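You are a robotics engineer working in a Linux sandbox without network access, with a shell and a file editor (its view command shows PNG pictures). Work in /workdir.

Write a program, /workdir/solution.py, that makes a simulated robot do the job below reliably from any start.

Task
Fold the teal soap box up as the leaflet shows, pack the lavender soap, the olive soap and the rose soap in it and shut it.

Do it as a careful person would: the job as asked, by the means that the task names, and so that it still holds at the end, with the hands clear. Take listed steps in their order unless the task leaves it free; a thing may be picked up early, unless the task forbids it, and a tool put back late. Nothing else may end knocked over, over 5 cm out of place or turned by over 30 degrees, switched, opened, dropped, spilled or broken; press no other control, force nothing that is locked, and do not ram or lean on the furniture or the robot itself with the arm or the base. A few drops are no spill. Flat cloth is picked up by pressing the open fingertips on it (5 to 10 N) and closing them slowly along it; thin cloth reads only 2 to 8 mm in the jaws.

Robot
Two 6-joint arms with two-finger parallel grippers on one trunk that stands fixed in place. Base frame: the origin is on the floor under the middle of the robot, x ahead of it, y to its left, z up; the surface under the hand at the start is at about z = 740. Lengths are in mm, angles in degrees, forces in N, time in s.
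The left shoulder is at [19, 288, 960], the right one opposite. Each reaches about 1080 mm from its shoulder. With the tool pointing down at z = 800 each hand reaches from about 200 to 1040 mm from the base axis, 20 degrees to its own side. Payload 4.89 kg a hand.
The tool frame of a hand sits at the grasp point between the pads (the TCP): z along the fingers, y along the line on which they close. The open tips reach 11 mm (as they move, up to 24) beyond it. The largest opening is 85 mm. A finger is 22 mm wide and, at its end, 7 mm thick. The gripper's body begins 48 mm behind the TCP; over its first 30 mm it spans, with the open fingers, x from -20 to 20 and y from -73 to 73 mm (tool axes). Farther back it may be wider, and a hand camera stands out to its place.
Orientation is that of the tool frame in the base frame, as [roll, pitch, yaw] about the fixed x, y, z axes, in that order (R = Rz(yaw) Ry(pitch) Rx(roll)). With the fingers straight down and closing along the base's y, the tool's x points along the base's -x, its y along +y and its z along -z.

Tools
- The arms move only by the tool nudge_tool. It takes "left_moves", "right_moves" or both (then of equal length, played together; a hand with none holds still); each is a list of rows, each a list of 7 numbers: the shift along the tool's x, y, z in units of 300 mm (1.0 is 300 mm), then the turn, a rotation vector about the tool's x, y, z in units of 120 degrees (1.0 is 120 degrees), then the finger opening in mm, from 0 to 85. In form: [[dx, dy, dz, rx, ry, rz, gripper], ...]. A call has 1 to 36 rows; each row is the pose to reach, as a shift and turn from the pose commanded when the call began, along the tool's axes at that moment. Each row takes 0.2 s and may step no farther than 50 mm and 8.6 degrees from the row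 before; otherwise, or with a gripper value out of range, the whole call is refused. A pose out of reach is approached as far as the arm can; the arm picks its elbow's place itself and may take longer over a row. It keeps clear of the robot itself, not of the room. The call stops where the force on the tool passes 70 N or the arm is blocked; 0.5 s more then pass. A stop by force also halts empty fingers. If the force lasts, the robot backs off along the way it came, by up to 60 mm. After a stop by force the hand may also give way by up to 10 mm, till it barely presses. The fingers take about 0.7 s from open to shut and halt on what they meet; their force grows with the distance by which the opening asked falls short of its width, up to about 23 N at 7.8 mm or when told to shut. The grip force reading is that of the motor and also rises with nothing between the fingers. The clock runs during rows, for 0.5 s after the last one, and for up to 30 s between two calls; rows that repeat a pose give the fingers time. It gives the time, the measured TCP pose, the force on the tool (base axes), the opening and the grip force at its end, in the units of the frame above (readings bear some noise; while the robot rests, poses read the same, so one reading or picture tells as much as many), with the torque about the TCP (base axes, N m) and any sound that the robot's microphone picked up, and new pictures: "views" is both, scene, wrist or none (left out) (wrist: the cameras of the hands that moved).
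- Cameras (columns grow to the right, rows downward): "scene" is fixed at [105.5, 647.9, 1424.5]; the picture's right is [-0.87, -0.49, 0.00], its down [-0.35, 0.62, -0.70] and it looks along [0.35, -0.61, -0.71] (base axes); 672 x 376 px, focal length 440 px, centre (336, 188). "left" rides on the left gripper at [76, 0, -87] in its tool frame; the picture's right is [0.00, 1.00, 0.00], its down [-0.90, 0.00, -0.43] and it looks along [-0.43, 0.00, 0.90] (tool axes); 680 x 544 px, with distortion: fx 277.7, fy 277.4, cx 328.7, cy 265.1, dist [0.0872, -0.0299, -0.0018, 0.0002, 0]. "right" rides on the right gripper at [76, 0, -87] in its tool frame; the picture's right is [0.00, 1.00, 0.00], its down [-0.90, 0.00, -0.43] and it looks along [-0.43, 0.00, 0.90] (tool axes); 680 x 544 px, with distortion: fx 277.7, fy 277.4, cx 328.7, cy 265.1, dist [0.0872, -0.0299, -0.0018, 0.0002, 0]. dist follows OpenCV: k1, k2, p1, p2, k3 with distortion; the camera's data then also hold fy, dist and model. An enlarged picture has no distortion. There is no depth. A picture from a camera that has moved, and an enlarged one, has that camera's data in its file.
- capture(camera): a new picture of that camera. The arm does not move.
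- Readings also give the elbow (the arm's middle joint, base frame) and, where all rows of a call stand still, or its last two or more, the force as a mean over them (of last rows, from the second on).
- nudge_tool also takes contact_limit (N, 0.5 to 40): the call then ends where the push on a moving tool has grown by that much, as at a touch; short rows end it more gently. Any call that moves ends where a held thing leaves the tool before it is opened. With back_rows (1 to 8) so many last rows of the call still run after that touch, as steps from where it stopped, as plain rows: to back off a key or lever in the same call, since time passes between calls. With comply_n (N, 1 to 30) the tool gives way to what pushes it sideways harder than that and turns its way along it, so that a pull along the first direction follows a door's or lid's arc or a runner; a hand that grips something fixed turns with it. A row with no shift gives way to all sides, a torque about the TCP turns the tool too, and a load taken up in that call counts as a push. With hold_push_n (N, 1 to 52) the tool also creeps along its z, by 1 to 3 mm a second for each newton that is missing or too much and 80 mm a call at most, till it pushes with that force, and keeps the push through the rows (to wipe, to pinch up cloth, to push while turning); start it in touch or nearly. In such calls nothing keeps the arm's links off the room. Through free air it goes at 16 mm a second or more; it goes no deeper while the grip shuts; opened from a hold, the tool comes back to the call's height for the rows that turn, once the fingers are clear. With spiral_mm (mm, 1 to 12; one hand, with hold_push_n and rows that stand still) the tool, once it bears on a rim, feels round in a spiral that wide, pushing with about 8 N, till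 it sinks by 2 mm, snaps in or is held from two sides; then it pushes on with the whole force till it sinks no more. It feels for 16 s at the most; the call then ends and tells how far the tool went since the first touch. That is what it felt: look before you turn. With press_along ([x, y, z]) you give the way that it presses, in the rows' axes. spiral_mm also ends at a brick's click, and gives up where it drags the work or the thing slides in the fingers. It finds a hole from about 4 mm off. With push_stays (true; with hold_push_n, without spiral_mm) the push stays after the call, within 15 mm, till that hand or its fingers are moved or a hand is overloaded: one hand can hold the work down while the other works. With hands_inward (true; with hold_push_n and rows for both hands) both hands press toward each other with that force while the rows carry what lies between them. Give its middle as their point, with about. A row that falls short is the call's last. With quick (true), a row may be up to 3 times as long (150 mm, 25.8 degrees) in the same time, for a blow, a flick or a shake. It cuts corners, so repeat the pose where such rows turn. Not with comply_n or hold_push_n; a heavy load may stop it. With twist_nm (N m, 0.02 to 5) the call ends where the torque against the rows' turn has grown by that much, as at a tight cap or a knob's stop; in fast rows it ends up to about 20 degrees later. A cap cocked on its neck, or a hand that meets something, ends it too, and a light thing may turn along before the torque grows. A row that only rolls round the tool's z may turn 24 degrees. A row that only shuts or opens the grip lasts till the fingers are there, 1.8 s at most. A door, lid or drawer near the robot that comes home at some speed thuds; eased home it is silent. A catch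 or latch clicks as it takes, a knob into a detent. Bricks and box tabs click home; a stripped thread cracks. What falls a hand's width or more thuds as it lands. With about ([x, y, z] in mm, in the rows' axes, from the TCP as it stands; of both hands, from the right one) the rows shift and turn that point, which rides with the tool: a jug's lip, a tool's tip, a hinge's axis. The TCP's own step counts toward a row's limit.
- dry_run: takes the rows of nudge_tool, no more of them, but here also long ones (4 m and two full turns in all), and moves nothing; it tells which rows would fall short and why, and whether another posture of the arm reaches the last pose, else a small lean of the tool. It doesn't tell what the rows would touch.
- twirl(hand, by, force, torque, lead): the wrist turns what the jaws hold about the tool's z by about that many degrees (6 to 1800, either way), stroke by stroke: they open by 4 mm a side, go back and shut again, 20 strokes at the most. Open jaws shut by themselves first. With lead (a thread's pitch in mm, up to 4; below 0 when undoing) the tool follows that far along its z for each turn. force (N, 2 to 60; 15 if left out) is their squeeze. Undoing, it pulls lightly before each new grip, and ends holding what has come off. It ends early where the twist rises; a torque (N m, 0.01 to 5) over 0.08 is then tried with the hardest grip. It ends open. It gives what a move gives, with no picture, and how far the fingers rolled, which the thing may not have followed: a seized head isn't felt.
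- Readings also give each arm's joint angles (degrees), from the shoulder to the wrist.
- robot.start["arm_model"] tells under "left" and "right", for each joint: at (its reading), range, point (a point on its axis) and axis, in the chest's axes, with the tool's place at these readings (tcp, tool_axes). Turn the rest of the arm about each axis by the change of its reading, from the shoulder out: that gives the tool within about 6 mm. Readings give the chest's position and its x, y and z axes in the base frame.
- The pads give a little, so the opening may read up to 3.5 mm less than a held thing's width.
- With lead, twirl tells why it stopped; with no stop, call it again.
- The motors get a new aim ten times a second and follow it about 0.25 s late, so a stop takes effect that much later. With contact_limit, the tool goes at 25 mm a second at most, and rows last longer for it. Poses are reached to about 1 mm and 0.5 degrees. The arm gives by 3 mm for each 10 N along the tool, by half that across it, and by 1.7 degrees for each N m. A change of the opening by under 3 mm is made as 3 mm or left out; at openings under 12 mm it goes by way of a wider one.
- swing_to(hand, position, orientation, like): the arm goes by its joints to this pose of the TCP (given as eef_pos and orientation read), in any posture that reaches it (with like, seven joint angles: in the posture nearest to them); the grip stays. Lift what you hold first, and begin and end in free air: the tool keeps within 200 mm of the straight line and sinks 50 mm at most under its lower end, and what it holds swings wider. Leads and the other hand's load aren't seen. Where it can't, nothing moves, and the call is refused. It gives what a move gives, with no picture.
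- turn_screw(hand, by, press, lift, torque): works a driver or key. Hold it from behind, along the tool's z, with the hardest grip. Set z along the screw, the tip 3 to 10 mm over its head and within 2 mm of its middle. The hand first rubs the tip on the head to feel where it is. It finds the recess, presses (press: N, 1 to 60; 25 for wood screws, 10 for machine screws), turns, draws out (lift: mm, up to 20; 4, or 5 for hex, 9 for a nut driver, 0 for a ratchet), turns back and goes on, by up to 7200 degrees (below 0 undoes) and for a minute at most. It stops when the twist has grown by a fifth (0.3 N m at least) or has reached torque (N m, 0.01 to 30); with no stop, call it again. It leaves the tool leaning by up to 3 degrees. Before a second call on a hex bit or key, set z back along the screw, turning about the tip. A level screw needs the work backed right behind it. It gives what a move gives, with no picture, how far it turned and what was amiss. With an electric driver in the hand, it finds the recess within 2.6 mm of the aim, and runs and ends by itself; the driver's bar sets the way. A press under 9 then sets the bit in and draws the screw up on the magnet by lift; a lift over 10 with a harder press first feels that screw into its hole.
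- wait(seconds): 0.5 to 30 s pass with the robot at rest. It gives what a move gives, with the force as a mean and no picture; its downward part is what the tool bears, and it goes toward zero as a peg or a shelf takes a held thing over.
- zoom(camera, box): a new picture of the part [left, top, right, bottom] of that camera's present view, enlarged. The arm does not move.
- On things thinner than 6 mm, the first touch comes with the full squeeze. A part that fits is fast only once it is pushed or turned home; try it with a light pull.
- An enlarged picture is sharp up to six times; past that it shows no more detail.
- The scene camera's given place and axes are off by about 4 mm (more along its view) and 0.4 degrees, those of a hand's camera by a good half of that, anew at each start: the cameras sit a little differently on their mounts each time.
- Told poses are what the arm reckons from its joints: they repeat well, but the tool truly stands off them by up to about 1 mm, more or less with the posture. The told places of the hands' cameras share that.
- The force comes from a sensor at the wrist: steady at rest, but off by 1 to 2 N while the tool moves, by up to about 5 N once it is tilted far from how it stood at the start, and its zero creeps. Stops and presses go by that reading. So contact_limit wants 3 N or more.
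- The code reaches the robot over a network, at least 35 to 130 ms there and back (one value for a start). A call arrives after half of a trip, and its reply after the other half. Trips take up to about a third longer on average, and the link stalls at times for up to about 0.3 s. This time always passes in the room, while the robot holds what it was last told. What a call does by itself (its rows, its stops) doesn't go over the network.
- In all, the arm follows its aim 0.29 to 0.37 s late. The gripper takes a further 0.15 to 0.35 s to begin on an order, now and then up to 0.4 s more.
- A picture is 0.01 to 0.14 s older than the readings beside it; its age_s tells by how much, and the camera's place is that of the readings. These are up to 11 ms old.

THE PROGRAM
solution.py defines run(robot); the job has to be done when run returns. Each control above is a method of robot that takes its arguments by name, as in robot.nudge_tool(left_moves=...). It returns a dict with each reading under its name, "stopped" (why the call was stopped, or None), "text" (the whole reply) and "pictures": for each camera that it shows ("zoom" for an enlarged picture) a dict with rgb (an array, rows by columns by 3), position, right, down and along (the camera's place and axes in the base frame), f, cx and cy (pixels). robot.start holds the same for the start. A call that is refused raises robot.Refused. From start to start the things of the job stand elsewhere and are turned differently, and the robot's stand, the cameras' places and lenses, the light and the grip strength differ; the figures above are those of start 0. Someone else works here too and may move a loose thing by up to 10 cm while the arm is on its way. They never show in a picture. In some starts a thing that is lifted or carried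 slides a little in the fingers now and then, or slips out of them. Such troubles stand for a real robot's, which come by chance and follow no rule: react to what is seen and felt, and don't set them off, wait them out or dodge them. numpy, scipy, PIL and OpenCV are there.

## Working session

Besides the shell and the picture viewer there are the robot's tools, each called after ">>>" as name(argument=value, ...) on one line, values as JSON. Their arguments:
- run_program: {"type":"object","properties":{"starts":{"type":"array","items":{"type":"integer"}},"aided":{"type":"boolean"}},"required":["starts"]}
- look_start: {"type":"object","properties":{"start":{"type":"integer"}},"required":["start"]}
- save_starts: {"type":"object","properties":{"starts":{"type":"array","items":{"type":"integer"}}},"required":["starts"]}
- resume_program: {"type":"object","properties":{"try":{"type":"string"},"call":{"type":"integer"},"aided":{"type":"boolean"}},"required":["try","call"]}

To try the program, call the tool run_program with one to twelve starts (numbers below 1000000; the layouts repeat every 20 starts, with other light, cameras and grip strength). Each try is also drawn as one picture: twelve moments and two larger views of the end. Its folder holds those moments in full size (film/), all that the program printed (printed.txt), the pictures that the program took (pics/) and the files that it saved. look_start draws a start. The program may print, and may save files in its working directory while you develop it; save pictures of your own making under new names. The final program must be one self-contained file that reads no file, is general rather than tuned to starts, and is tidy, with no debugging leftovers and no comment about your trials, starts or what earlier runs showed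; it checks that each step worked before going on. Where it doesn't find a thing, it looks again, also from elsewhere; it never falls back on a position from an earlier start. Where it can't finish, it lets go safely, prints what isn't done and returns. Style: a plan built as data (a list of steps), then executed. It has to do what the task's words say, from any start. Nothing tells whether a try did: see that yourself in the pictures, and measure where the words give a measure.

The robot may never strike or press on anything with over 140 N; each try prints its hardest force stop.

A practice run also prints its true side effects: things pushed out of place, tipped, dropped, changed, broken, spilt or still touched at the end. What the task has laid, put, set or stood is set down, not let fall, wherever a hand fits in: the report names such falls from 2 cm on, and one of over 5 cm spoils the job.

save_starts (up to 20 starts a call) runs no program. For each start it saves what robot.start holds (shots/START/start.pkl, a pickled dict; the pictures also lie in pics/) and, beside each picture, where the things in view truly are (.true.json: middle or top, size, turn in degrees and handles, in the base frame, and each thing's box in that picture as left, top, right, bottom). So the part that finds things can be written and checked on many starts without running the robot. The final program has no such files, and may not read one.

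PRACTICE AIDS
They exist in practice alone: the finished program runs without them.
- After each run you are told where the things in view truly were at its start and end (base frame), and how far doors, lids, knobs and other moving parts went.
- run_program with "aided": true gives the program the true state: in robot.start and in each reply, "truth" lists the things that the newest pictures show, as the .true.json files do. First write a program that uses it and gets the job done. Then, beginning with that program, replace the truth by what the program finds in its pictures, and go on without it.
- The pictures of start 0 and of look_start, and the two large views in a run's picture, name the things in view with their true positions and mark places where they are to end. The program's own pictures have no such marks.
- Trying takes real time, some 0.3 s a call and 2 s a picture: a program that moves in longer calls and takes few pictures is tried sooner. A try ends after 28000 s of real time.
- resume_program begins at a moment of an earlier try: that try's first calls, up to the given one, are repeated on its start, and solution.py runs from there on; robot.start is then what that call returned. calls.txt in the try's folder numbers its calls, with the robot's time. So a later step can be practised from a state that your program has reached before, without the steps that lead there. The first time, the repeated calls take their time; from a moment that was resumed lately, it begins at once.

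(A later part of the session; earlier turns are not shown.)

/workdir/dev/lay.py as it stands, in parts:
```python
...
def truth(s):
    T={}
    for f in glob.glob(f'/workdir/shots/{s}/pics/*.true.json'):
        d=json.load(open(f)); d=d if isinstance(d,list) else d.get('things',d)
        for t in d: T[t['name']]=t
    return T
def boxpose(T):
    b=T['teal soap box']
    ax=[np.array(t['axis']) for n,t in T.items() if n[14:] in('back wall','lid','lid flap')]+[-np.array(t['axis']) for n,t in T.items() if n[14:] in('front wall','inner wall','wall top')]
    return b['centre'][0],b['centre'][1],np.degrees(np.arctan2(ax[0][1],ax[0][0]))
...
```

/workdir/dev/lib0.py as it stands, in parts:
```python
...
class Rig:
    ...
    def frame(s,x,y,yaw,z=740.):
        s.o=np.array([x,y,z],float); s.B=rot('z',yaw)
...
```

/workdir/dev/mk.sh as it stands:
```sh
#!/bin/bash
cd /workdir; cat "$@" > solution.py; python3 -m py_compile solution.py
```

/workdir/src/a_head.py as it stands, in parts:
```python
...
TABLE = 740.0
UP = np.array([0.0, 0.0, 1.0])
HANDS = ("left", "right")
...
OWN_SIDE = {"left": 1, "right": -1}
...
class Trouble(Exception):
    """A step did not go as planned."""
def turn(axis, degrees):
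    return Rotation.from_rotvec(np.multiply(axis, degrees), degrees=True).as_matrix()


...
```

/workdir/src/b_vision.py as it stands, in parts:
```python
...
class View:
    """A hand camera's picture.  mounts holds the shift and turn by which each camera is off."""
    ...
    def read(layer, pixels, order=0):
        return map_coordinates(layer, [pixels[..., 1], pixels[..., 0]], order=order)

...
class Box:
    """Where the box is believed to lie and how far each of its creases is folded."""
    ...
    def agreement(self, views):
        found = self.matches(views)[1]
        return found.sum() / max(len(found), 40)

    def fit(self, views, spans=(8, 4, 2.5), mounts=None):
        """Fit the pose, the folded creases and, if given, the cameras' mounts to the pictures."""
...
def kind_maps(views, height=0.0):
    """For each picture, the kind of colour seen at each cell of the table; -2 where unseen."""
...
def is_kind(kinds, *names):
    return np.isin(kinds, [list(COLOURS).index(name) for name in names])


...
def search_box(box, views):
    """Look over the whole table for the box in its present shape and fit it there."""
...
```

```bash
cd /workdir; cat > src/c_rig.py <<'E'

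# ---------------------------------------------------------------- the hands

Way = namedtuple("Way", "tip axes opening", defaults=(None, None, None))
BASE_FRAME = np.zeros(3)


def fingers_down(spin=0.0, lean=0.0):
    """Tool axes.  At spin 0 the fingers close along Y; lean tips the hand's body toward +Y."""
    return turn((-1, 0, 0), lean) @ turn(UP, spin) @ np.diag([-1.0, 1.0, -1.0])


def crosswise(hand, lean=0.0):
    """Fingers close along X; the camera, and the body by lean, go away from the other hand."""
    return fingers_down(-90 * OWN_SIDE[hand], lean * OWN_SIDE[hand])


def tip_length(opening):
    """How far the fingertips reach beyond the TCP."""
    return 24.3 - 57.15 + np.sqrt(57.15 ** 2 - (opening / 2 - 5.5) ** 2)


class Rig:
    """Moves the fingertips along ways that are given in the frame of a thing on the table."""

    def __init__(self, robot):
        self.robot, self.reply = robot, robot.start
        self.frame = BASE_FRAME
        self.aim = {hand: self.measured(hand) for hand in HANDS}
        self.opening = {hand: float(np.clip(self.gap(hand), 0, 85)) for hand in HANDS}
        self.mounts = {hand: np.zeros(6) for hand in HANDS}

    def measured(self, hand):
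        axes = Rotation.from_euler("xyz", self.reply[f"{hand}_orientation"], degrees=True).as_matrix()
        return np.array(self.reply[f"{hand}_eef_pos"], float), axes

    def frame_in_base(self):
        return np.array([self.frame[0], self.frame[1], TABLE]), turn(UP, self.frame[2])

    def tip(self, hand):
        (origin, spin), (tcp, axes) = self.frame_in_base(), self.measured(hand)
        return (tcp + axes[:, 2] * tip_length(self.opening[hand]) - origin) @ spin

    def axes(self, hand):
        return self.frame_in_base()[1].T @ self.aim[hand][1]

    def force(self, hand):
        force = self.reply.get(f"{hand}_mean force") or self.reply[f"{hand}_contact_force"]
        return np.array(force) @ self.frame_in_base()[1]

    def gap(self, hand):
        return self.reply[f"{hand}_gripper_width"]

    def view(self, hand):
        return View(self.robot.capture(camera=hand)["pictures"][hand], hand, self.mounts)

    def wait(self, seconds):
        self.reply = self.robot.wait(seconds=seconds)

    def key_poses(self, hand, ways):
        origin, spin = self.frame_in_base()
        (tcp, axes), opening = self.aim[hand], self.opening[hand]
        poses = [(tcp, axes, opening)]
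        for way in ways:
            axes = axes if way.axes is None else spin @ way.axes
            opening = opening if way.opening is None else way.opening
            if way.tip is not None:
                tcp = origin + spin @ np.array(way.tip, float) - axes[:, 2] * tip_length(opening)
            poses.append((tcp, axes, opening))
        return poses

    def rows(self, ways, step):
        """The poses of each hand, row by row, such that the hands pass their ways together."""
        keys = {hand: self.key_poses(hand, ways[hand]) for hand in ways}
        rows = {hand: [] for hand in ways}
        for leg in range(max(len(way) for way in ways.values())):
            ends = {hand: (poses + poses[-1:] * (leg + 1))[leg:leg + 2] for hand, poses in keys.items()}
            swings = {hand: Rotation.from_matrix(a[1].T @ b[1]).as_rotvec(degrees=True)
                      for hand, (a, b) in ends.items()}
            count = int(np.ceil(max(1, *(np.linalg.norm(swing) / 6 for swing in swings.values()),
                                    *(np.linalg.norm(b[0] - a[0]) / step for a, b in ends.values()))))
            for hand, (a, b) in ends.items():
                rows[hand] += [(a[0] + share * (b[0] - a[0]), a[1] @ turn(swings[hand], share), b[2])
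                               for share in np.arange(1, count + 1) / count]
        return rows

    def move_both(self, ways, step=25.0, rest=0, may_stop=False, **options):
        """Pass the ways, at most step mm a row, then rest some rows.  Tells whether a stop came."""
        rows = {hand: poses + poses[-1:] * rest for hand, poses in self.rows(ways, step).items()}
        for first in range(0, len(next(iter(rows.values()))), 24):
            moves = {}
            for hand, poses in rows.items():
                here, facing = self.aim[hand]
                moves[f"{hand}_moves"] = [
                    [*((tcp - here) @ facing / 300).tolist(),
                     *(Rotation.from_matrix(facing.T @ axes).as_rotvec(degrees=True) / 120).tolist(),
                     float(opening)]
                    for tcp, axes, opening in poses[first:first + 24]]
            self.reply = self.robot.nudge_tool(**moves, **options)
            stopped = self.reply["stopped"] or ("out of reach" in self.reply["text"] and "out of reach")
            for hand, poses in rows.items():
                tcp, axes, self.opening[hand] = poses[first:first + 24][-1]
                self.aim[hand] = self.measured(hand) if stopped or "hold_push_n" in options else (tcp, axes)
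            if stopped and not may_stop:
                raise Trouble(f"a move ended early ({stopped})")
            if stopped:
                return True
        return False

    def move(self, hand, *ways, **options):
        return self.move_both({hand: ways}, **options)

    def feel(self, hand, *ways, limit=4.0, step=2.0):
        """Move gently until something is touched.  Tells whether it was."""
        return self.move(hand, *ways, step=step, may_stop=True, contact_limit=limit)

    def press(self, hand, force, *ways, stays=True, **options):
        """Press straight down; the push stays while the other hand works."""
        along = (-UP @ self.axes(hand)).tolist()
        self.move(hand, *(ways or [Way()]), hold_push_n=force, push_stays=stays, press_along=along,
                  **{"rest": 8, **options})

    def lift(self, hand, height):
        """Rise straight up, then take the aim from the reading, as a push leaves it too deep."""
        x, y, z = self.tip(hand)
        self.move(hand, Way((x, y, max(height, z + 20))), rest=2)
        (tcp, axes), (aim, facing) = self.measured(hand), self.aim[hand]
        askew = np.degrees(Rotation.from_matrix(axes.T @ facing).magnitude())
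        self.aim[hand] = (tcp if np.linalg.norm(tcp - aim) > 1.2 else aim, axes if askew > 0.7 else facing)

E
cat > dev/harness.py <<'E'

import pickle, time, traceback
np.set_printoptions(precision=1, suppress=True, linewidth=200)
LOG = open('log.txt', 'w')
def log(*a): print(*a, file=LOG, flush=True)
def short(n): return n.replace('teal soap box ', '')
TRUE_NAMES = {'front wall':'front wall','wall top':'wall top','inner wall':'inner wall','back wall':'back wall','lid':'lid','lid flap':'flap'}
for e, w in (('near','left'),('far','right')):
    TRUE_NAMES.update({f'{w} side':f'{e} side', f'{w} front ear':f'{e} front ear', f'{w} back ear':f'{e} back ear', f'{w} lid wing':f'{e} wing'})
def abbr(n): return n if n in ('lid','flap') else ''.join(w[0] for w in n.split()) if n not in('front wall',) else 'FW'
def true_state(reply):
    T = {t['name']: t for t in reply.get('truth', [])}
    b = T.get('teal soap box'); pose = None
    ax = [np.array(t['axis']) for n, t in T.items() if n[14:] in ('back wall','lid','lid flap')] + [-np.array(t['axis']) for n, t in T.items() if n[14:] in ('front wall','inner wall','wall top')]
    if b: pose = np.array([*b['centre'][:2], np.degrees(np.arctan2(ax[0][1], ax[0][0])) if ax else b['yaw']])
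    return pose, {TRUE_NAMES[short(n)]: t['now'] for n, t in T.items() if 'now' in t}, T
E
cat > /tmp/x.py <<'E'
def run(robot):
    t0=time.time()
    g=Rig(robot); box=Box()
    g.move_both({h:[Way((*g.tip(h)[:2],450),fingers_down(),85),Way((440,{'left':260,'right':-200}[h],450))] for h in HANDS},step=40,rest=2)
    V=[g.view(h) for h in HANDS]; search_box(box,V); log(box.pose,box.agreement(V))
    g.frame=box.pose
    g.move_both({h:[Way((40,OWN_SIDE[h]*190+30,250),fingers_down())] for h in HANDS},step=40,rest=2)
    V+=[g.view(h) for h in HANDS]
    g.move_both({h:[Way((0,OWN_SIDE[h]*200,230),crosswise(h,15))] for h in HANDS},step=40,rest=2)
    V+=[g.view(h) for h in HANDS]
    box.fit(V,mounts=g.mounts); log(box.pose,box.agreement(V),g.mounts,time.time()-t0)
    r=robot.capture(camera='scene')
    pickle.dump([(v.hand,v.lens) for v in V],open('views.pkl','wb'))
    log(g.reply['text'])
E
dev/mk.sh src/a_head.py src/b_vision.py src/c_rig.py dev/harness.py /tmp/x.py
```

```text
(no output)
```

>>> run_program(starts=[2,4,6,13,15,17], aided=true)

```text
start 2: the program ran to its end; ended at 11 s after 10 calls; force stops 0; side effects: none; picture: runs/027_start2/film.png
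truly, at the start (base frame, mm): teal soap box middle [582.0, 191.0, 741.0], turned -32.0 degrees; lavender soap middle [459.0, -95.0, 749.0], turned 18.0 degrees; teal soap box inside top [583.0, 192.0, 743.0], turned -32.0 degrees; olive soap middle [609.0, -99.0, 749.0], turned 163.0 degrees; rose soap middle [745.0, -104.0, 749.0], turned 99.0 degrees; teal soap box left side middle [477.0, 257.0, 741.0], turned to 0.0 degrees (shut 90.0, open 0.0); teal soap box front wall middle [532.0, 111.0, 741.0], turned to -0.0 degrees (shut 90.0, open 0.0); teal soap box left front ear middle [426.0, 175.0, 741.0], turned to -0.0 degrees (shut 90.0, open 0.0); teal soap box wall top middle [518.0, 89.0, 741.0], turned to -0.0 degrees (shut 90.0, open 0.0); teal soap box back wall middle [632.0, 271.0, 741.0], turned to -0.0 degrees (shut 90.0, open 0.0); teal soap box inner wall middle [505.0, 68.0, 741.0], turned to 0.0 degrees (shut 90.0, open 0.0); teal soap box left back ear middle [527.0, 336.0, 741.0], turned to 0.0 degrees (shut 90.0, open 0.0); teal soap box right side middle [687.0, 125.0, 741.0], turned to 0.0 degrees (shut 90.0, open 0.0); teal soap box right front ear middle [636.0, 43.0, 741.0], turned to -0.0 degrees (shut 90.0, open 0.0); teal soap box lid middle [680.0, 346.0, 741.0], turned to -0.0 degrees (shut 90.0, open 0.0); teal soap box right back ear middle [737.0, 204.0, 741.0], turned to 0.0 degrees (shut 90.0, open 0.0)
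truly, at the end (base frame, mm): teal soap box middle [582.0, 191.0, 741.0], turned -32.0 degrees; lavender soap middle [459.0, -95.0, 749.0], turned 18.0 degrees; teal soap box inside top [583.0, 192.0, 743.0], turned -32.0 degrees; olive soap middle [609.0, -99.0, 749.0], turned 163.0 degrees; rose soap middle [745.0, -104.0, 749.0], turned 99.0 degrees; teal soap box lid middle [680.0, 346.0, 741.0], turned to -0.0 degrees (shut 90.0, open 0.0); teal soap box inner wall middle [505.0, 68.0, 741.0], turned to 0.0 degrees (shut 90.0, open 0.0); teal soap box lid flap middle [725.0, 418.0, 741.0], turned to 0.0 degrees (shut 90.0, open 0.0); teal soap box wall top middle [518.0, 89.0, 741.0], turned to -0.0 degrees (shut 90.0, open 0.0); teal soap box back wall middle [632.0, 271.0, 741.0], turned to -0.0 degrees (shut 90.0, open 0.0); teal soap box right lid wing middle [778.0, 288.0, 741.0], turned to 0.0 degrees (shut 90.0, open 0.0); teal soap box front wall middle [532.0, 111.0, 741.0], turned to -0.0 degrees (shut 90.0, open 0.0); teal soap box left lid wing middle [585.0, 409.0, 741.0], turned to 0.0 degrees (shut 90.0, open 0.0); teal soap box right front ear middle [636.0, 43.0, 741.0], turned to -0.0 degrees (shut 90.0, open 0.0); teal soap box right back ear middle [737.0, 204.0, 741.0], turned to 0.0 degrees (shut 90.0, open 0.0); teal soap box left back ear middle [527.0, 336.0, 741.0], turned to 0.0 degrees (shut 90.0, open 0.0)
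truly, parts that move: teal soap box left side turns from 90 (shut) to 0 (open) degrees: 0 at the start, 0 to 0 on the way, 0 at the end; teal soap box front wall turns from 90 (shut) to 0 (open) degrees: -0 at the start, -0 to -0 on the way, -0 at the end; teal soap box left front ear turns from 90 (shut) to 0 (open) degrees: -0 at the start, -0 to -0 on the way, -0 at the end; teal soap box wall top turns from 90 (shut) to 0 (open) degrees: -0 at the start, -0 to -0 on the way, -0 at the end; teal soap box back wall turns from 90 (shut) to 0 (open) degrees: -0 at the start, -0 to -0 on the way, -0 at the end; teal soap box inner wall turns from 90 (shut) to 0 (open) degrees: 0 at the start, 0 to 0 on the way, 0 at the end; teal soap box left back ear turns from 90 (shut) to 0 (open) degrees: 0 at the start, 0 to 0 on the way, 0 at the end; teal soap box right side turns from 90 (shut) to 0 (open) degrees: 0 at the start, 0 to 0 on the way, 0 at the end

start 4: the program ran to its end; ended at 12 s after 10 calls; force stops 0; side effects: none; picture: runs/027_start4/film.png
truly, at the start (base frame, mm): teal soap box middle [401.0, 91.0, 741.0], turned 24.0 degrees; lavender soap middle [444.0, -246.0, 749.0], turned -110.0 degrees; teal soap box inside top [400.0, 93.0, 743.0], turned 24.0 degrees; olive soap middle [400.0, -138.0, 749.0], turned -155.0 degrees; rose soap middle [550.0, -152.0, 749.0], turned 164.0 degrees; teal soap box right side middle [514.0, 142.0, 741.0], turned to 0.0 degrees (shut 90.0, open 0.0); teal soap box right back ear middle [475.0, 228.0, 741.0], turned to 0.0 degrees (shut 90.0, open 0.0); teal soap box right front ear middle [554.0, 54.0, 741.0], turned to -0.0 degrees (shut 90.0, open 0.0); box leaflet middle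 [779.0, 130.0, 873.0], turned -110.0 degrees; teal soap box back wall middle [362.0, 177.0, 741.0], turned to -0.0 degrees (shut 90.0, open 0.0); teal soap box right lid wing middle [428.0, 308.0, 741.0], turned to 0.0 degrees (shut 90.0, open 0.0); teal soap box front wall middle [440.0, 5.0, 741.0], turned to -0.0 degrees (shut 90.0, open 0.0); teal soap box wall top middle [451.0, -18.0, 741.0], turned to -0.0 degrees (shut 90.0, open 0.0); teal soap box inner wall middle [461.0, -41.0, 741.0], turned to -0.0 degrees (shut 90.0, open 0.0); teal soap box lid middle [325.0, 258.0, 741.0], turned to -0.0 degrees (shut 90.0, open 0.0); teal soap box left side middle [288.0, 40.0, 741.0], turned to 0.0 degrees (shut 90.0, open 0.0)
truly, at the end (base frame, mm): teal soap box middle [401.0, 91.0, 741.0], turned 24.0 degrees; lavender soap middle [444.0, -246.0, 749.0], turned -110.0 degrees; teal soap box inside top [400.0, 93.0, 743.0], turned 24.0 degrees; olive soap middle [400.0, -138.0, 749.0], turned -155.0 degrees; rose soap middle [550.0, -152.0, 749.0], turned 164.0 degrees; teal soap box lid middle [325.0, 258.0, 741.0], turned to -0.0 degrees (shut 90.0, open 0.0); teal soap box inner wall middle [461.0, -41.0, 741.0], turned to -0.0 degrees (shut 90.0, open 0.0); teal soap box lid flap middle [290.0, 335.0, 741.0], turned to 0.0 degrees (shut 90.0, open 0.0); teal soap box wall top middle [451.0, -18.0, 741.0], turned to -0.0 degrees (shut 90.0, open 0.0); teal soap box front wall middle [440.0, 5.0, 741.0], turned to -0.0 degrees (shut 90.0, open 0.0); teal soap box back wall middle [362.0, 177.0, 741.0], turned to -0.0 degrees (shut 90.0, open 0.0); teal soap box left lid wing middle [220.0, 213.0, 741.0], turned to 0.0 degrees (shut 90.0, open 0.0); teal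 soap box right lid wing middle [428.0, 308.0, 741.0], turned to 0.0 degrees (shut 90.0, open 0.0); teal soap box left front ear middle [328.0, -48.0, 741.0], turned to -0.0 degrees (shut 90.0, open 0.0); teal soap box right front ear middle [554.0, 54.0, 741.0], turned to -0.0 degrees (shut 90.0, open 0.0); teal soap box left back ear middle [250.0, 125.0, 741.0], turned to 0.0 degrees (shut 90.0, open 0.0)
truly, parts that move: teal soap box right side turns from 90 (shut) to 0 (open) degrees: 0 at the start, 0 to 0 on the way, 0 at the end; teal soap box right back ear turns from 90 (shut) to 0 (open) degrees: 0 at the start, 0 to 0 on the way, 0 at the end; teal soap box right front ear turns from 90 (shut) to 0 (open) degrees: -0 at the start, -0 to -0 on the way, -0 at the end; teal soap box back wall turns from 90 (shut) to 0 (open) degrees: -0 at the start, -0 to -0 on the way, -0 at the end; teal soap box right lid wing turns from 90 (shut) to 0 (open) degrees: 0 at the start, 0 to 0 on the way, 0 at the end; teal soap box front wall turns from 90 (shut) to 0 (open) degrees: -0 at the start, -0 to -0 on the way, -0 at the end; teal soap box wall top turns from 90 (shut) to 0 (open) degrees: -0 at the start, -0 to -0 on the way, -0 at the end; teal soap box inner wall turns from 90 (shut) to 0 (open) degrees: -0 at the start, -0 to -0 on the way, -0 at the end

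start 6: the program ran to its end; ended at 12 s after 10 calls; force stops 0; side effects: none; picture: runs/027_start6/film.png
truly, at the start (base frame, mm): teal soap box middle [522.0, 85.0, 741.0], turned -18.0 degrees; lavender soap middle [437.0, -147.0, 749.0], turned 102.0 degrees; teal soap box inside top [522.0, 87.0, 743.0], turned -18.0 degrees; olive soap middle [412.0, -274.0, 749.0], turned -109.0 degrees; rose soap middle [636.0, -92.0, 749.0], turned 17.0 degrees; box leaflet middle [828.0, 243.0, 873.0], turned -103.0 degrees; teal soap box right lid wing middle [687.0, 228.0, 741.0], turned to 0.0 degrees (shut 90.0, open 0.0); teal soap box right back ear middle [668.0, 136.0, 741.0], turned to 0.0 degrees (shut 90.0, open 0.0); teal soap box lid middle [578.0, 260.0, 741.0], turned to -0.0 degrees (shut 90.0, open 0.0); teal soap box back wall middle [550.0, 175.0, 741.0], turned to -0.0 degrees (shut 90.0, open 0.0); teal soap box lid flap middle [603.0, 340.0, 741.0], turned to 0.0 degrees (shut 90.0, open 0.0); teal soap box right side middle [640.0, 47.0, 741.0], turned to 0.0 degrees (shut 90.0, open 0.0); teal soap box left lid wing middle [470.0, 297.0, 741.0], turned to 0.0 degrees (shut 90.0, open 0.0); teal soap box left back ear middle [432.0, 212.0, 741.0], turned to 0.0 degrees (shut 90.0, open 0.0); teal soap box right front ear middle [610.0, -45.0, 741.0], turned to -0.0 degrees (shut 90.0, open 0.0); teal soap box left side middle [403.0, 123.0, 741.0], turned to 0.0 degrees (shut 90.0, open 0.0)
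truly, at the end (base frame, mm): teal soap box middle [522.0, 85.0, 741.0], turned -18.0 degrees; lavender soap middle [437.0, -147.0, 749.0], turned 102.0 degrees; teal soap box inside top [522.0, 87.0, 743.0], turned -18.0 degrees; olive soap middle [412.0, -274.0, 749.0], turned -109.0 degrees; rose soap middle [636.0, -92.0, 749.0], turned 17.0 degrees; teal soap box lid middle [578.0, 260.0, 741.0], turned to -0.0 degrees (shut 90.0, open 0.0); teal soap box inner wall middle [477.0, -54.0, 741.0], turned to 0.0 degrees (shut 90.0, open 0.0); teal soap box lid flap middle [603.0, 340.0, 741.0], turned to 0.0 degrees (shut 90.0, open 0.0); teal soap box wall top middle [485.0, -29.0, 741.0], turned to -0.0 degrees (shut 90.0, open 0.0); teal soap box back wall middle [550.0, 175.0, 741.0], turned to -0.0 degrees (shut 90.0, open 0.0); teal soap box front wall middle [493.0, -5.0, 741.0], turned to -0.0 degrees (shut 90.0, open 0.0); teal soap box left lid wing middle [470.0, 297.0, 741.0], turned to 0.0 degrees (shut 90.0, open 0.0); teal soap box right lid wing middle [687.0, 228.0, 741.0], turned to 0.0 degrees (shut 90.0, open 0.0); box leaflet middle [828.0, 243.0, 873.0], turned -103.0 degrees; teal soap box left back ear middle [432.0, 212.0, 741.0], turned to 0.0 degrees (shut 90.0, open 0.0); teal soap box left front ear middle [374.0, 31.0, 741.0], turned to -0.0 degrees (shut 90.0, open 0.0)
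truly, parts that move: teal soap box right lid wing turns from 90 (shut) to 0 (open) degrees: 0 at the start, 0 to 0 on the way, 0 at the end; teal soap box right back ear turns from 90 (shut) to 0 (open) degrees: 0 at the start, 0 to 0 on the way, 0 at the end; teal soap box lid turns from 90 (shut) to 0 (open) degrees: -0 at the start, -0 to -0 on the way, -0 at the end; teal soap box back wall turns from 90 (shut) to 0 (open) degrees: -0 at the start, -0 to -0 on the way, -0 at the end; teal soap box lid flap turns from 90 (shut) to 0 (open) degrees: 0 at the start, 0 to 0 on the way, 0 at the end; teal soap box right side turns from 90 (shut) to 0 (open) degrees: 0 at the start, 0 to 0 on the way, 0 at the end; teal soap box left lid wing turns from 90 (shut) to 0 (open) degrees: 0 at the start, 0 to 0 on the way, 0 at the end; teal soap box left back ear turns from 90 (shut) to 0 (open) degrees: 0 at the start, 0 to 0 on the way, 0 at the end

start 13: the program ran to its end; ended at 12 s after 10 calls; force stops 0; side effects: none; picture: runs/027_start13/film.png
truly, at the start (base frame, mm): teal soap box middle [361.0, 157.0, 741.0], turned -19.0 degrees; lavender soap middle [344.0, -122.0, 749.0], turned 81.0 degrees; teal soap box inside top [361.0, 159.0, 743.0], turned -19.0 degrees; olive soap middle [328.0, -266.0, 749.0], turned -106.0 degrees; rose soap middle [539.0, -142.0, 749.0], turned 172.0 degrees; box leaflet middle [724.0, 51.0, 873.0], turned -88.0 degrees; teal soap box right lid wing middle [530.0, 295.0, 741.0], turned to 0.0 degrees (shut 90.0, open 0.0); teal soap box right back ear middle [509.0, 204.0, 741.0], turned to 0.0 degrees (shut 90.0, open 0.0); teal soap box right side middle [478.0, 116.0, 741.0], turned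 to 0.0 degrees (shut 90.0, open 0.0); teal soap box lid middle [422.0, 330.0, 741.0], turned to 0.0 degrees (shut 90.0, open 0.0); teal soap box back wall middle [392.0, 246.0, 741.0], turned to -0.0 degrees (shut 90.0, open 0.0); teal soap box lid flap middle [450.0, 410.0, 741.0], turned to 0.0 degrees (shut 90.0, open 0.0); teal soap box right front ear middle [446.0, 25.0, 741.0], turned to -0.0 degrees (shut 90.0, open 0.0); teal soap box left lid wing middle [316.0, 371.0, 741.0], turned to 0.0 degrees (shut 90.0, open 0.0)
truly, at the end (base frame, mm): teal soap box middle [361.0, 157.0, 741.0], turned -19.0 degrees; lavender soap middle [344.0, -122.0, 749.0], turned 81.0 degrees; teal soap box inside top [361.0, 159.0, 743.0], turned -19.0 degrees; olive soap middle [328.0, -266.0, 749.0], turned -106.0 degrees; rose soap middle [539.0, -142.0, 749.0], turned 172.0 degrees; teal soap box lid middle [422.0, 330.0, 741.0], turned to 0.0 degrees (shut 90.0, open 0.0); teal soap box inner wall middle [312.0, 20.0, 741.0], turned to 0.0 degrees (shut 90.0, open 0.0); teal soap box lid flap middle [450.0, 410.0, 741.0], turned to 0.0 degrees (shut 90.0, open 0.0); teal soap box wall top middle [321.0, 44.0, 741.0], turned to -0.0 degrees (shut 90.0, open 0.0); teal soap box back wall middle [392.0, 246.0, 741.0], turned to -0.0 degrees (shut 90.0, open 0.0); teal soap box front wall middle [329.0, 68.0, 741.0], turned to -0.0 degrees (shut 90.0, open 0.0); teal soap box left lid wing middle [316.0, 371.0, 741.0], turned to 0.0 degrees (shut 90.0, open 0.0); teal soap box right lid wing middle [530.0, 295.0, 741.0], turned to 0.0 degrees (shut 90.0, open 0.0); teal soap box left back ear middle [275.0, 287.0, 741.0], turned to 0.0 degrees (shut 90.0, open 0.0);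 teal soap box left front ear middle [212.0, 107.0, 741.0], turned to -0.0 degrees (shut 90.0, open 0.0); teal soap box right front ear middle [446.0, 25.0, 741.0], turned to -0.0 degrees (shut 90.0, open 0.0)
truly, parts that move: teal soap box right lid wing turns from 90 (shut) to 0 (open) degrees: 0 at the start, 0 to 0 on the way, 0 at the end; teal soap box right back ear turns from 90 (shut) to 0 (open) degrees: 0 at the start, 0 to 0 on the way, 0 at the end; teal soap box right side turns from 90 (shut) to 0 (open) degrees: 0 at the start, 0 to 0 on the way, 0 at the end; teal soap box lid turns from 90 (shut) to 0 (open) degrees: 0 at the start, 0 to 0 on the way, 0 at the end; teal soap box back wall turns from 90 (shut) to 0 (open) degrees: -0 at the start, -0 to -0 on the way, -0 at the end; teal soap box lid flap turns from 90 (shut) to 0 (open) degrees: 0 at the start, 0 to 0 on the way, 0 at the end; teal soap box right front ear turns from 90 (shut) to 0 (open) degrees: -0 at the start, -0 to -0 on the way, -0 at the end; teal soap box left lid wing turns from 90 (shut) to 0 (open) degrees: 0 at the start, 0 to 0 on the way, 0 at the end

start 15: the program ran to its end; ended at 13 s after 10 calls; force stops 0; side effects: none; picture: runs/027_start15/film.png
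truly, at the start (base frame, mm): teal soap box middle [475.0, 259.0, 741.0], turned 15.0 degrees; lavender soap middle [327.0, -66.0, 749.0], turned 169.0 degrees; teal soap box inside top [475.0, 260.0, 743.0], turned 15.0 degrees; olive soap middle [364.0, -239.0, 749.0], turned -33.0 degrees; rose soap middle [440.0, 18.0, 749.0], turned 112.0 degrees; teal soap box right back ear middle [572.0, 380.0, 741.0], turned to 0.0 degrees (shut 90.0, open 0.0); teal soap box right lid wing middle [539.0, 467.0, 741.0], turned to 0.0 degrees (shut 90.0, open 0.0); teal soap box right side middle [595.0, 290.0, 741.0], turned to 0.0 degrees (shut 90.0, open 0.0); teal soap box back wall middle [451.0, 350.0, 741.0], turned to -0.0 degrees (shut 90.0, open 0.0); teal soap box lid middle [429.0, 436.0, 741.0], turned to 0.0 degrees (shut 90.0, open 0.0); teal soap box lid flap middle [408.0, 518.0, 741.0], turned to 0.0 degrees (shut 90.0, open 0.0); teal soap box right front ear middle [620.0, 196.0, 741.0], turned to -0.0 degrees (shut 90.0, open 0.0); teal soap box inner wall middle [512.0, 118.0, 741.0], turned to 0.0 degrees (shut 90.0, open 0.0); box leaflet middle [785.0, 103.0, 873.0], turned -107.0 degrees; teal soap box wall top middle [506.0, 142.0, 741.0], turned to -0.0 degrees (shut 90.0, open 0.0); teal soap box left lid wing middle [318.0, 410.0, 741.0], turned to 0.0 degrees (shut 90.0, open 0.0)
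truly, at the end (base frame, mm): teal soap box middle [475.0, 259.0, 741.0], turned 15.0 degrees; lavender soap middle [327.0, -66.0, 749.0], turned 169.0 degrees; teal soap box inside top [475.0, 260.0, 743.0], turned 15.0 degrees; olive soap middle [364.0, -239.0, 749.0], turned -33.0 degrees; rose soap middle [440.0, 18.0, 749.0], turned 112.0 degrees; teal soap box lid middle [429.0, 436.0, 741.0], turned to 0.0 degrees (shut 90.0, open 0.0); teal soap box inner wall middle [512.0, 118.0, 741.0], turned to 0.0 degrees (shut 90.0, open 0.0); teal soap box lid flap middle [408.0, 518.0, 741.0], turned to 0.0 degrees (shut 90.0, open 0.0); teal soap box wall top middle [506.0, 142.0, 741.0], turned to -0.0 degrees (shut 90.0, open 0.0); teal soap box back wall middle [451.0, 350.0, 741.0], turned to -0.0 degrees (shut 90.0, open 0.0); teal soap box front wall middle [499.0, 167.0, 741.0], turned to -0.0 degrees (shut 90.0, open 0.0); teal soap box right lid wing middle [539.0, 467.0, 741.0], turned to 0.0 degrees (shut 90.0, open 0.0); teal soap box left lid wing middle [318.0, 410.0, 741.0], turned to 0.0 degrees (shut 90.0, open 0.0); teal soap box left front ear middle [380.0, 134.0, 741.0], turned to -0.0 degrees (shut 90.0, open 0.0); teal soap box right back ear middle [572.0, 380.0, 741.0], turned to 0.0 degrees (shut 90.0, open 0.0); teal soap box left back ear middle [332.0, 318.0, 741.0], turned to 0.0 degrees (shut 90.0, open 0.0)
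truly, parts that move: teal soap box right back ear turns from 90 (shut) to 0 (open) degrees: 0 at the start, 0 to 0 on the way, 0 at the end; teal soap box right lid wing turns from 90 (shut) to 0 (open) degrees: 0 at the start, 0 to 0 on the way, 0 at the end; teal soap box right side turns from 90 (shut) to 0 (open) degrees: 0 at the start, 0 to 0 on the way, 0 at the end; teal soap box back wall turns from 90 (shut) to 0 (open) degrees: -0 at the start, -0 to -0 on the way, -0 at the end; teal soap box lid turns from 90 (shut) to 0 (open) degrees: 0 at the start, 0 to 0 on the way, 0 at the end; teal soap box lid flap turns from 90 (shut) to 0 (open) degrees: 0 at the start, 0 to 0 on the way, 0 at the end; teal soap box right front ear turns from 90 (shut) to 0 (open) degrees: -0 at the start, -0 to -0 on the way, -0 at the end; teal soap box inner wall turns from 90 (shut) to 0 (open) degrees: 0 at the start, 0 to 0 on the way, 0 at the end

start 17: the program ran to its end; ended at 12 s after 10 calls; force stops 0; side effects: none; picture: runs/027_start17/film.png
truly, at the start (base frame, mm): teal soap box middle [518.0, 233.0, 741.0], turned 30.0 degrees; lavender soap middle [309.0, 4.0, 749.0], turned 69.0 degrees; teal soap box inside top [517.0, 234.0, 743.0], turned 30.0 degrees; olive soap middle [361.0, -124.0, 749.0], turned 139.0 degrees; rose soap middle [566.0, -22.0, 749.0], turned -113.0 degrees; teal soap box back wall middle [470.0, 314.0, 741.0], turned to -0.0 degrees (shut 90.0, open 0.0); teal soap box right back ear middle [577.0, 376.0, 741.0], turned to 0.0 degrees (shut 90.0, open 0.0); teal soap box lid middle [425.0, 391.0, 741.0], turned to -0.0 degrees (shut 90.0, open 0.0); teal soap box right lid wing middle [522.0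, 451.0, 741.0], turned to 0.0 degrees (shut 90.0, open 0.0); teal soap box right side middle [625.0, 296.0, 741.0], turned to 0.0 degrees (shut 90.0, open 0.0); teal soap box left back ear middle [363.0, 251.0, 741.0], turned to 0.0 degrees (shut 90.0, open 0.0); teal soap box left lid wing middle [325.0, 336.0, 741.0], turned to 0.0 degrees (shut 90.0, open 0.0); teal soap box lid flap middle [382.0, 464.0, 741.0], turned to 0.0 degrees (shut 90.0, open 0.0); teal soap box left side middle [411.0, 170.0, 741.0], turned to 0.0 degrees (shut 90.0, open 0.0); teal soap box front wall middle [565.0, 152.0, 741.0], turned to -0.0 degrees (shut 90.0, open 0.0); teal soap box right front ear middle [674.0, 212.0, 741.0], turned to -0.0 degrees (shut 90.0, open 0.0)
truly, at the end (base frame, mm): teal soap box middle [518.0, 233.0, 741.0], turned 30.0 degrees; lavender soap middle [309.0, 4.0, 749.0], turned 69.0 degrees; teal soap box inside top [517.0, 234.0, 743.0], turned 30.0 degrees; olive soap middle [361.0, -124.0, 749.0], turned 139.0 degrees; rose soap middle [566.0, -22.0, 749.0], turned -113.0 degrees; teal soap box lid middle [425.0, 391.0, 741.0], turned to -0.0 degrees (shut 90.0, open 0.0); teal soap box inner wall middle [591.0, 107.0, 741.0], turned to 0.0 degrees (shut 90.0, open 0.0); teal soap box lid flap middle [382.0, 464.0, 741.0], turned to 0.0 degrees (shut 90.0, open 0.0); teal soap box wall top middle [578.0, 129.0, 741.0], turned to -0.0 degrees (shut 90.0, open 0.0); teal soap box front wall middle [565.0, 152.0, 741.0], turned to -0.0 degrees (shut 90.0, open 0.0); teal soap box back wall middle [470.0, 314.0, 741.0], turned to -0.0 degrees (shut 90.0, open 0.0); teal soap box left lid wing middle [325.0, 336.0, 741.0], turned to 0.0 degrees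 (shut 90.0, open 0.0); teal soap box right lid wing middle [522.0, 451.0, 741.0], turned to 0.0 degrees (shut 90.0, open 0.0); box leaflet middle [819.0, 154.0, 873.0], turned -78.0 degrees; teal soap box left front ear middle [460.0, 87.0, 741.0], turned to -0.0 degrees (shut 90.0, open 0.0); teal soap box right front ear middle [674.0, 212.0, 741.0], turned to -0.0 degrees (shut 90.0, open 0.0)
truly, parts that move: teal soap box back wall turns from 90 (shut) to 0 (open) degrees: -0 at the start, -0 to -0 on the way, -0 at the end; teal soap box right back ear turns from 90 (shut) to 0 (open) degrees: 0 at the start, 0 to 0 on the way, 0 at the end; teal soap box lid turns from 90 (shut) to 0 (open) degrees: -0 at the start, -0 to -0 on the way, -0 at the end; teal soap box right lid wing turns from 90 (shut) to 0 (open) degrees: 0 at the start, 0 to 0 on the way, 0 at the end; teal soap box right side turns from 90 (shut) to 0 (open) degrees: 0 at the start, 0 to 0 on the way, 0 at the end; teal soap box left back ear turns from 90 (shut) to 0 (open) degrees: 0 at the start, 0 to 0 on the way, 0 at the end; teal soap box left lid wing turns from 90 (shut) to 0 (open) degrees: 0 at the start, 0 to 0 on the way, 0 at the end; teal soap box lid flap turns from 90 (shut) to 0 (open) degrees: 0 at the start, 0 to 0 on the way, 0 at the end
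```

```bash
cd /workdir; for d in runs/027*; do echo $d $(head -2 $d/log.txt | sed 's/array//g; s/  */ /g'); done; cat > dev/off.py <<'E'
import sys,pickle,time,glob,os; sys.path.insert(0,'/workdir/dev')
exec(''.join(open(f).read() for f in sorted(glob.glob('/workdir/src/[a-d]_*.py'))))
from lay import truth,boxpose,rect
np.set_printoptions(precision=2,suppress=True,linewidth=200)
E
cat > /tmp/m.py <<'E'
exec(open('dev/off.py').read())
tiles=[]
for d in sorted(glob.glob('runs/027*')):
    s=int(d.split('start')[1]); M={h:np.zeros(6) for h in HANDS}
    V=[View(p,h,M) for h,p in pickle.load(open(d+'/views.pkl','rb'))]
    B=Box(); search_box(B,V[:2]); B.fit(V,mounts=M); p=B.pose.copy(); out=[]
    for v in V:
        B.pose=p.copy(); B.fit([v],spans=(3,2)); out.append(np.round((B.pose-p),1).tolist())
    B.pose=p
    print(s,p-boxpose(truth(s)),out,[round(B.agreement([v]),2) for v in V])
    K=kind_maps(V); pal=np.array([(0,0,0),(60,60,60),(120,180,220),(255,255,255),(140,140,0),(200,60,140),(0,160,0),(60,0,255)],np.uint8)
    free=is_kind(K,'table').any(0)
    im=pal[K.max(0)+2]; im[free]=pal[2]
    tiles.append(cv2.resize(im[::-1,::-1],None,fx=1.25,fy=1.25,interpolation=cv2.INTER_NEAREST))
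    if s==6: pics=np.hstack([cv2.resize(V[i].lens['rgb'][...,::-1],(469,375)) for i in(0,4,5)])
cv2.imwrite('/tmp/a.png',np.vstack([np.hstack(tiles[:3]),np.hstack(tiles[3:]),pics[:,:tiles[0].shape[1]*3]]))
E
python3 /tmp/m.py
```

```text
runs/027_start13 [358.3 156.1 -19.4] 0.947560975609756 [361.3 157.4 -19.5] 0.9238527483610691 {'left': ([-0.5, 2.3, 1.9, 0. , -0.1, -0.1]), 'right': ([-2.8, 1.5, -2.4, 0. , -0. , -0.3])} 11.27100920677185
runs/027_start15 [474. 255.7 13.9] 0.6305418719211823 [474.4 258. 14.7] 0.8966041561074506 {'left': ([ 2.5, -3.4, -4.1, 0.2, 0.1, 0.1]), 'right': ([-0.1, -0.6, -3.2, 0.4, -0. , -0.3])} 11.089962005615234
runs/027_start17 [512.8 235.5 29.9] 0.7288135593220338 [517.5 232.2 30.4] 0.8837675350701403 {'left': ([-2.2, 1.9, -1.6, 0.2, 0.2, 0.2]), 'right': ([ 0.6, 1.3, -1.5, 0.3, -0.1, -0. ])} 11.654016017913818
runs/027_start2 [586.4 186.8 -31.8] 0.6944444444444444 [582.4 191.1 -32.1] 0.8707709373266778 {'left': ([ 0.5, 0. , -3.2, -0.1, -0.2, 0.2]), 'right': ([-0.1, -0.2, -6.2, -0.3, -0.3, 0.2])} 10.878045082092285
runs/027_start4 [397.3 91.3 24.3] 0.9306930693069307 [400.7 92. 24.5] 0.9097077244258872 {'left': ([ 0.6, 1.5, 0.5, 0.1, -0.1, 0.3]), 'right': ([-0.7, -0.4, -1.8, 0.3, 0. , -0.1])} 11.940150737762451
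runs/027_start6 [519.7 82.9 -17.8] 0.8973509933774835 [522. 84.5 -17.6] 0.8771760154738878 {'left': ([ 0.4, -2.5, -0.7, 0.5, -0.1, 0.3]), 'right': ([-0.2, 1.8, -1.2, 0.1, -0.2, 0.2])} 11.294236660003662
13 [ 0.25  0.45 -0.18] [[-0.0, -0.3, -0.0], [0.0, 0.3, 0.0], [-0.1, -0.1, 0.1], [-0.2, 0.3, -0.1], [0.2, -0.1, -0.0], [0.7, 1.4, -0.0]] [np.float64(0.95), np.float64(0.98), np.float64(0.92), np.float64(0.86), np.float64(0.99), np.float64(0.79)]
15 [-0.61 -1.03  0.23] [[0.2, 0.4, 0.0], [-0.0, -0.1, -0.0], [-0.0, -0.2, 0.0], [-0.2, 0.3, -0.1], [0.0, -0.0, -0.0], [-0.2, 0.7, 0.1]] [np.float64(0.9), np.float64(0.9), np.float64(0.92), np.float64(0.87), np.float64(0.99), np.float64(0.79)]
17 [-0.49 -0.79 -0.25] [[0.3, 0.2, 0.0], [-0.0, 0.2, 0.0], [-0.0, 0.1, 0.0], [0.2, -0.2, 0.0], [-0.1, 0.0, -0.0], [-0.1, -0.2, 0.0]] [np.float64(0.95), np.float64(0.83), np.float64(0.93), np.float64(0.82), np.float64(0.99), np.float64(0.74)]
2 [ 0.36  0.06 -0.17] [[0.4, 0.1, -0.0], [-0.0, -0.1, 0.0], [0.2, 0.2, 0.0], [0.0, -0.3, -0.0], [-0.1, 0.2, -0.0], [-0.6, -0.3, 0.0]] [np.float64(0.85), np.float64(0.95), np.float64(0.89), np.float64(0.79), np.float64(0.99), np.float64(0.72)]
4 [-0.32  0.99  0.28] [[0.1, -0.1, 0.0], [-0.0, 0.3, 0.0], [-0.0, -0.2, 0.1], [-0.3, 0.1, -0.1], [0.0, -0.0, -0.1], [-0.3, 1.2, -0.0]] [np.float64(0.97), np.float64(0.88), np.float64(0.95), np.float64(0.85), np.float64(0.98), np.float64(0.79)]
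6 [ 0.01 -0.53  0.51] [[0.1, -0.1, -0.0], [0.2, 0.3, -0.0], [-0.1, -0.0, 0.0], [-0.2, 0.2, -0.0], [0.0, -0.0, -0.0], [0.2, 0.1, -0.0]] [np.float64(0.88), np.float64(0.92), np.float64(0.91), np.float64(0.79), np.float64(0.98), np.float64(0.71)]
```

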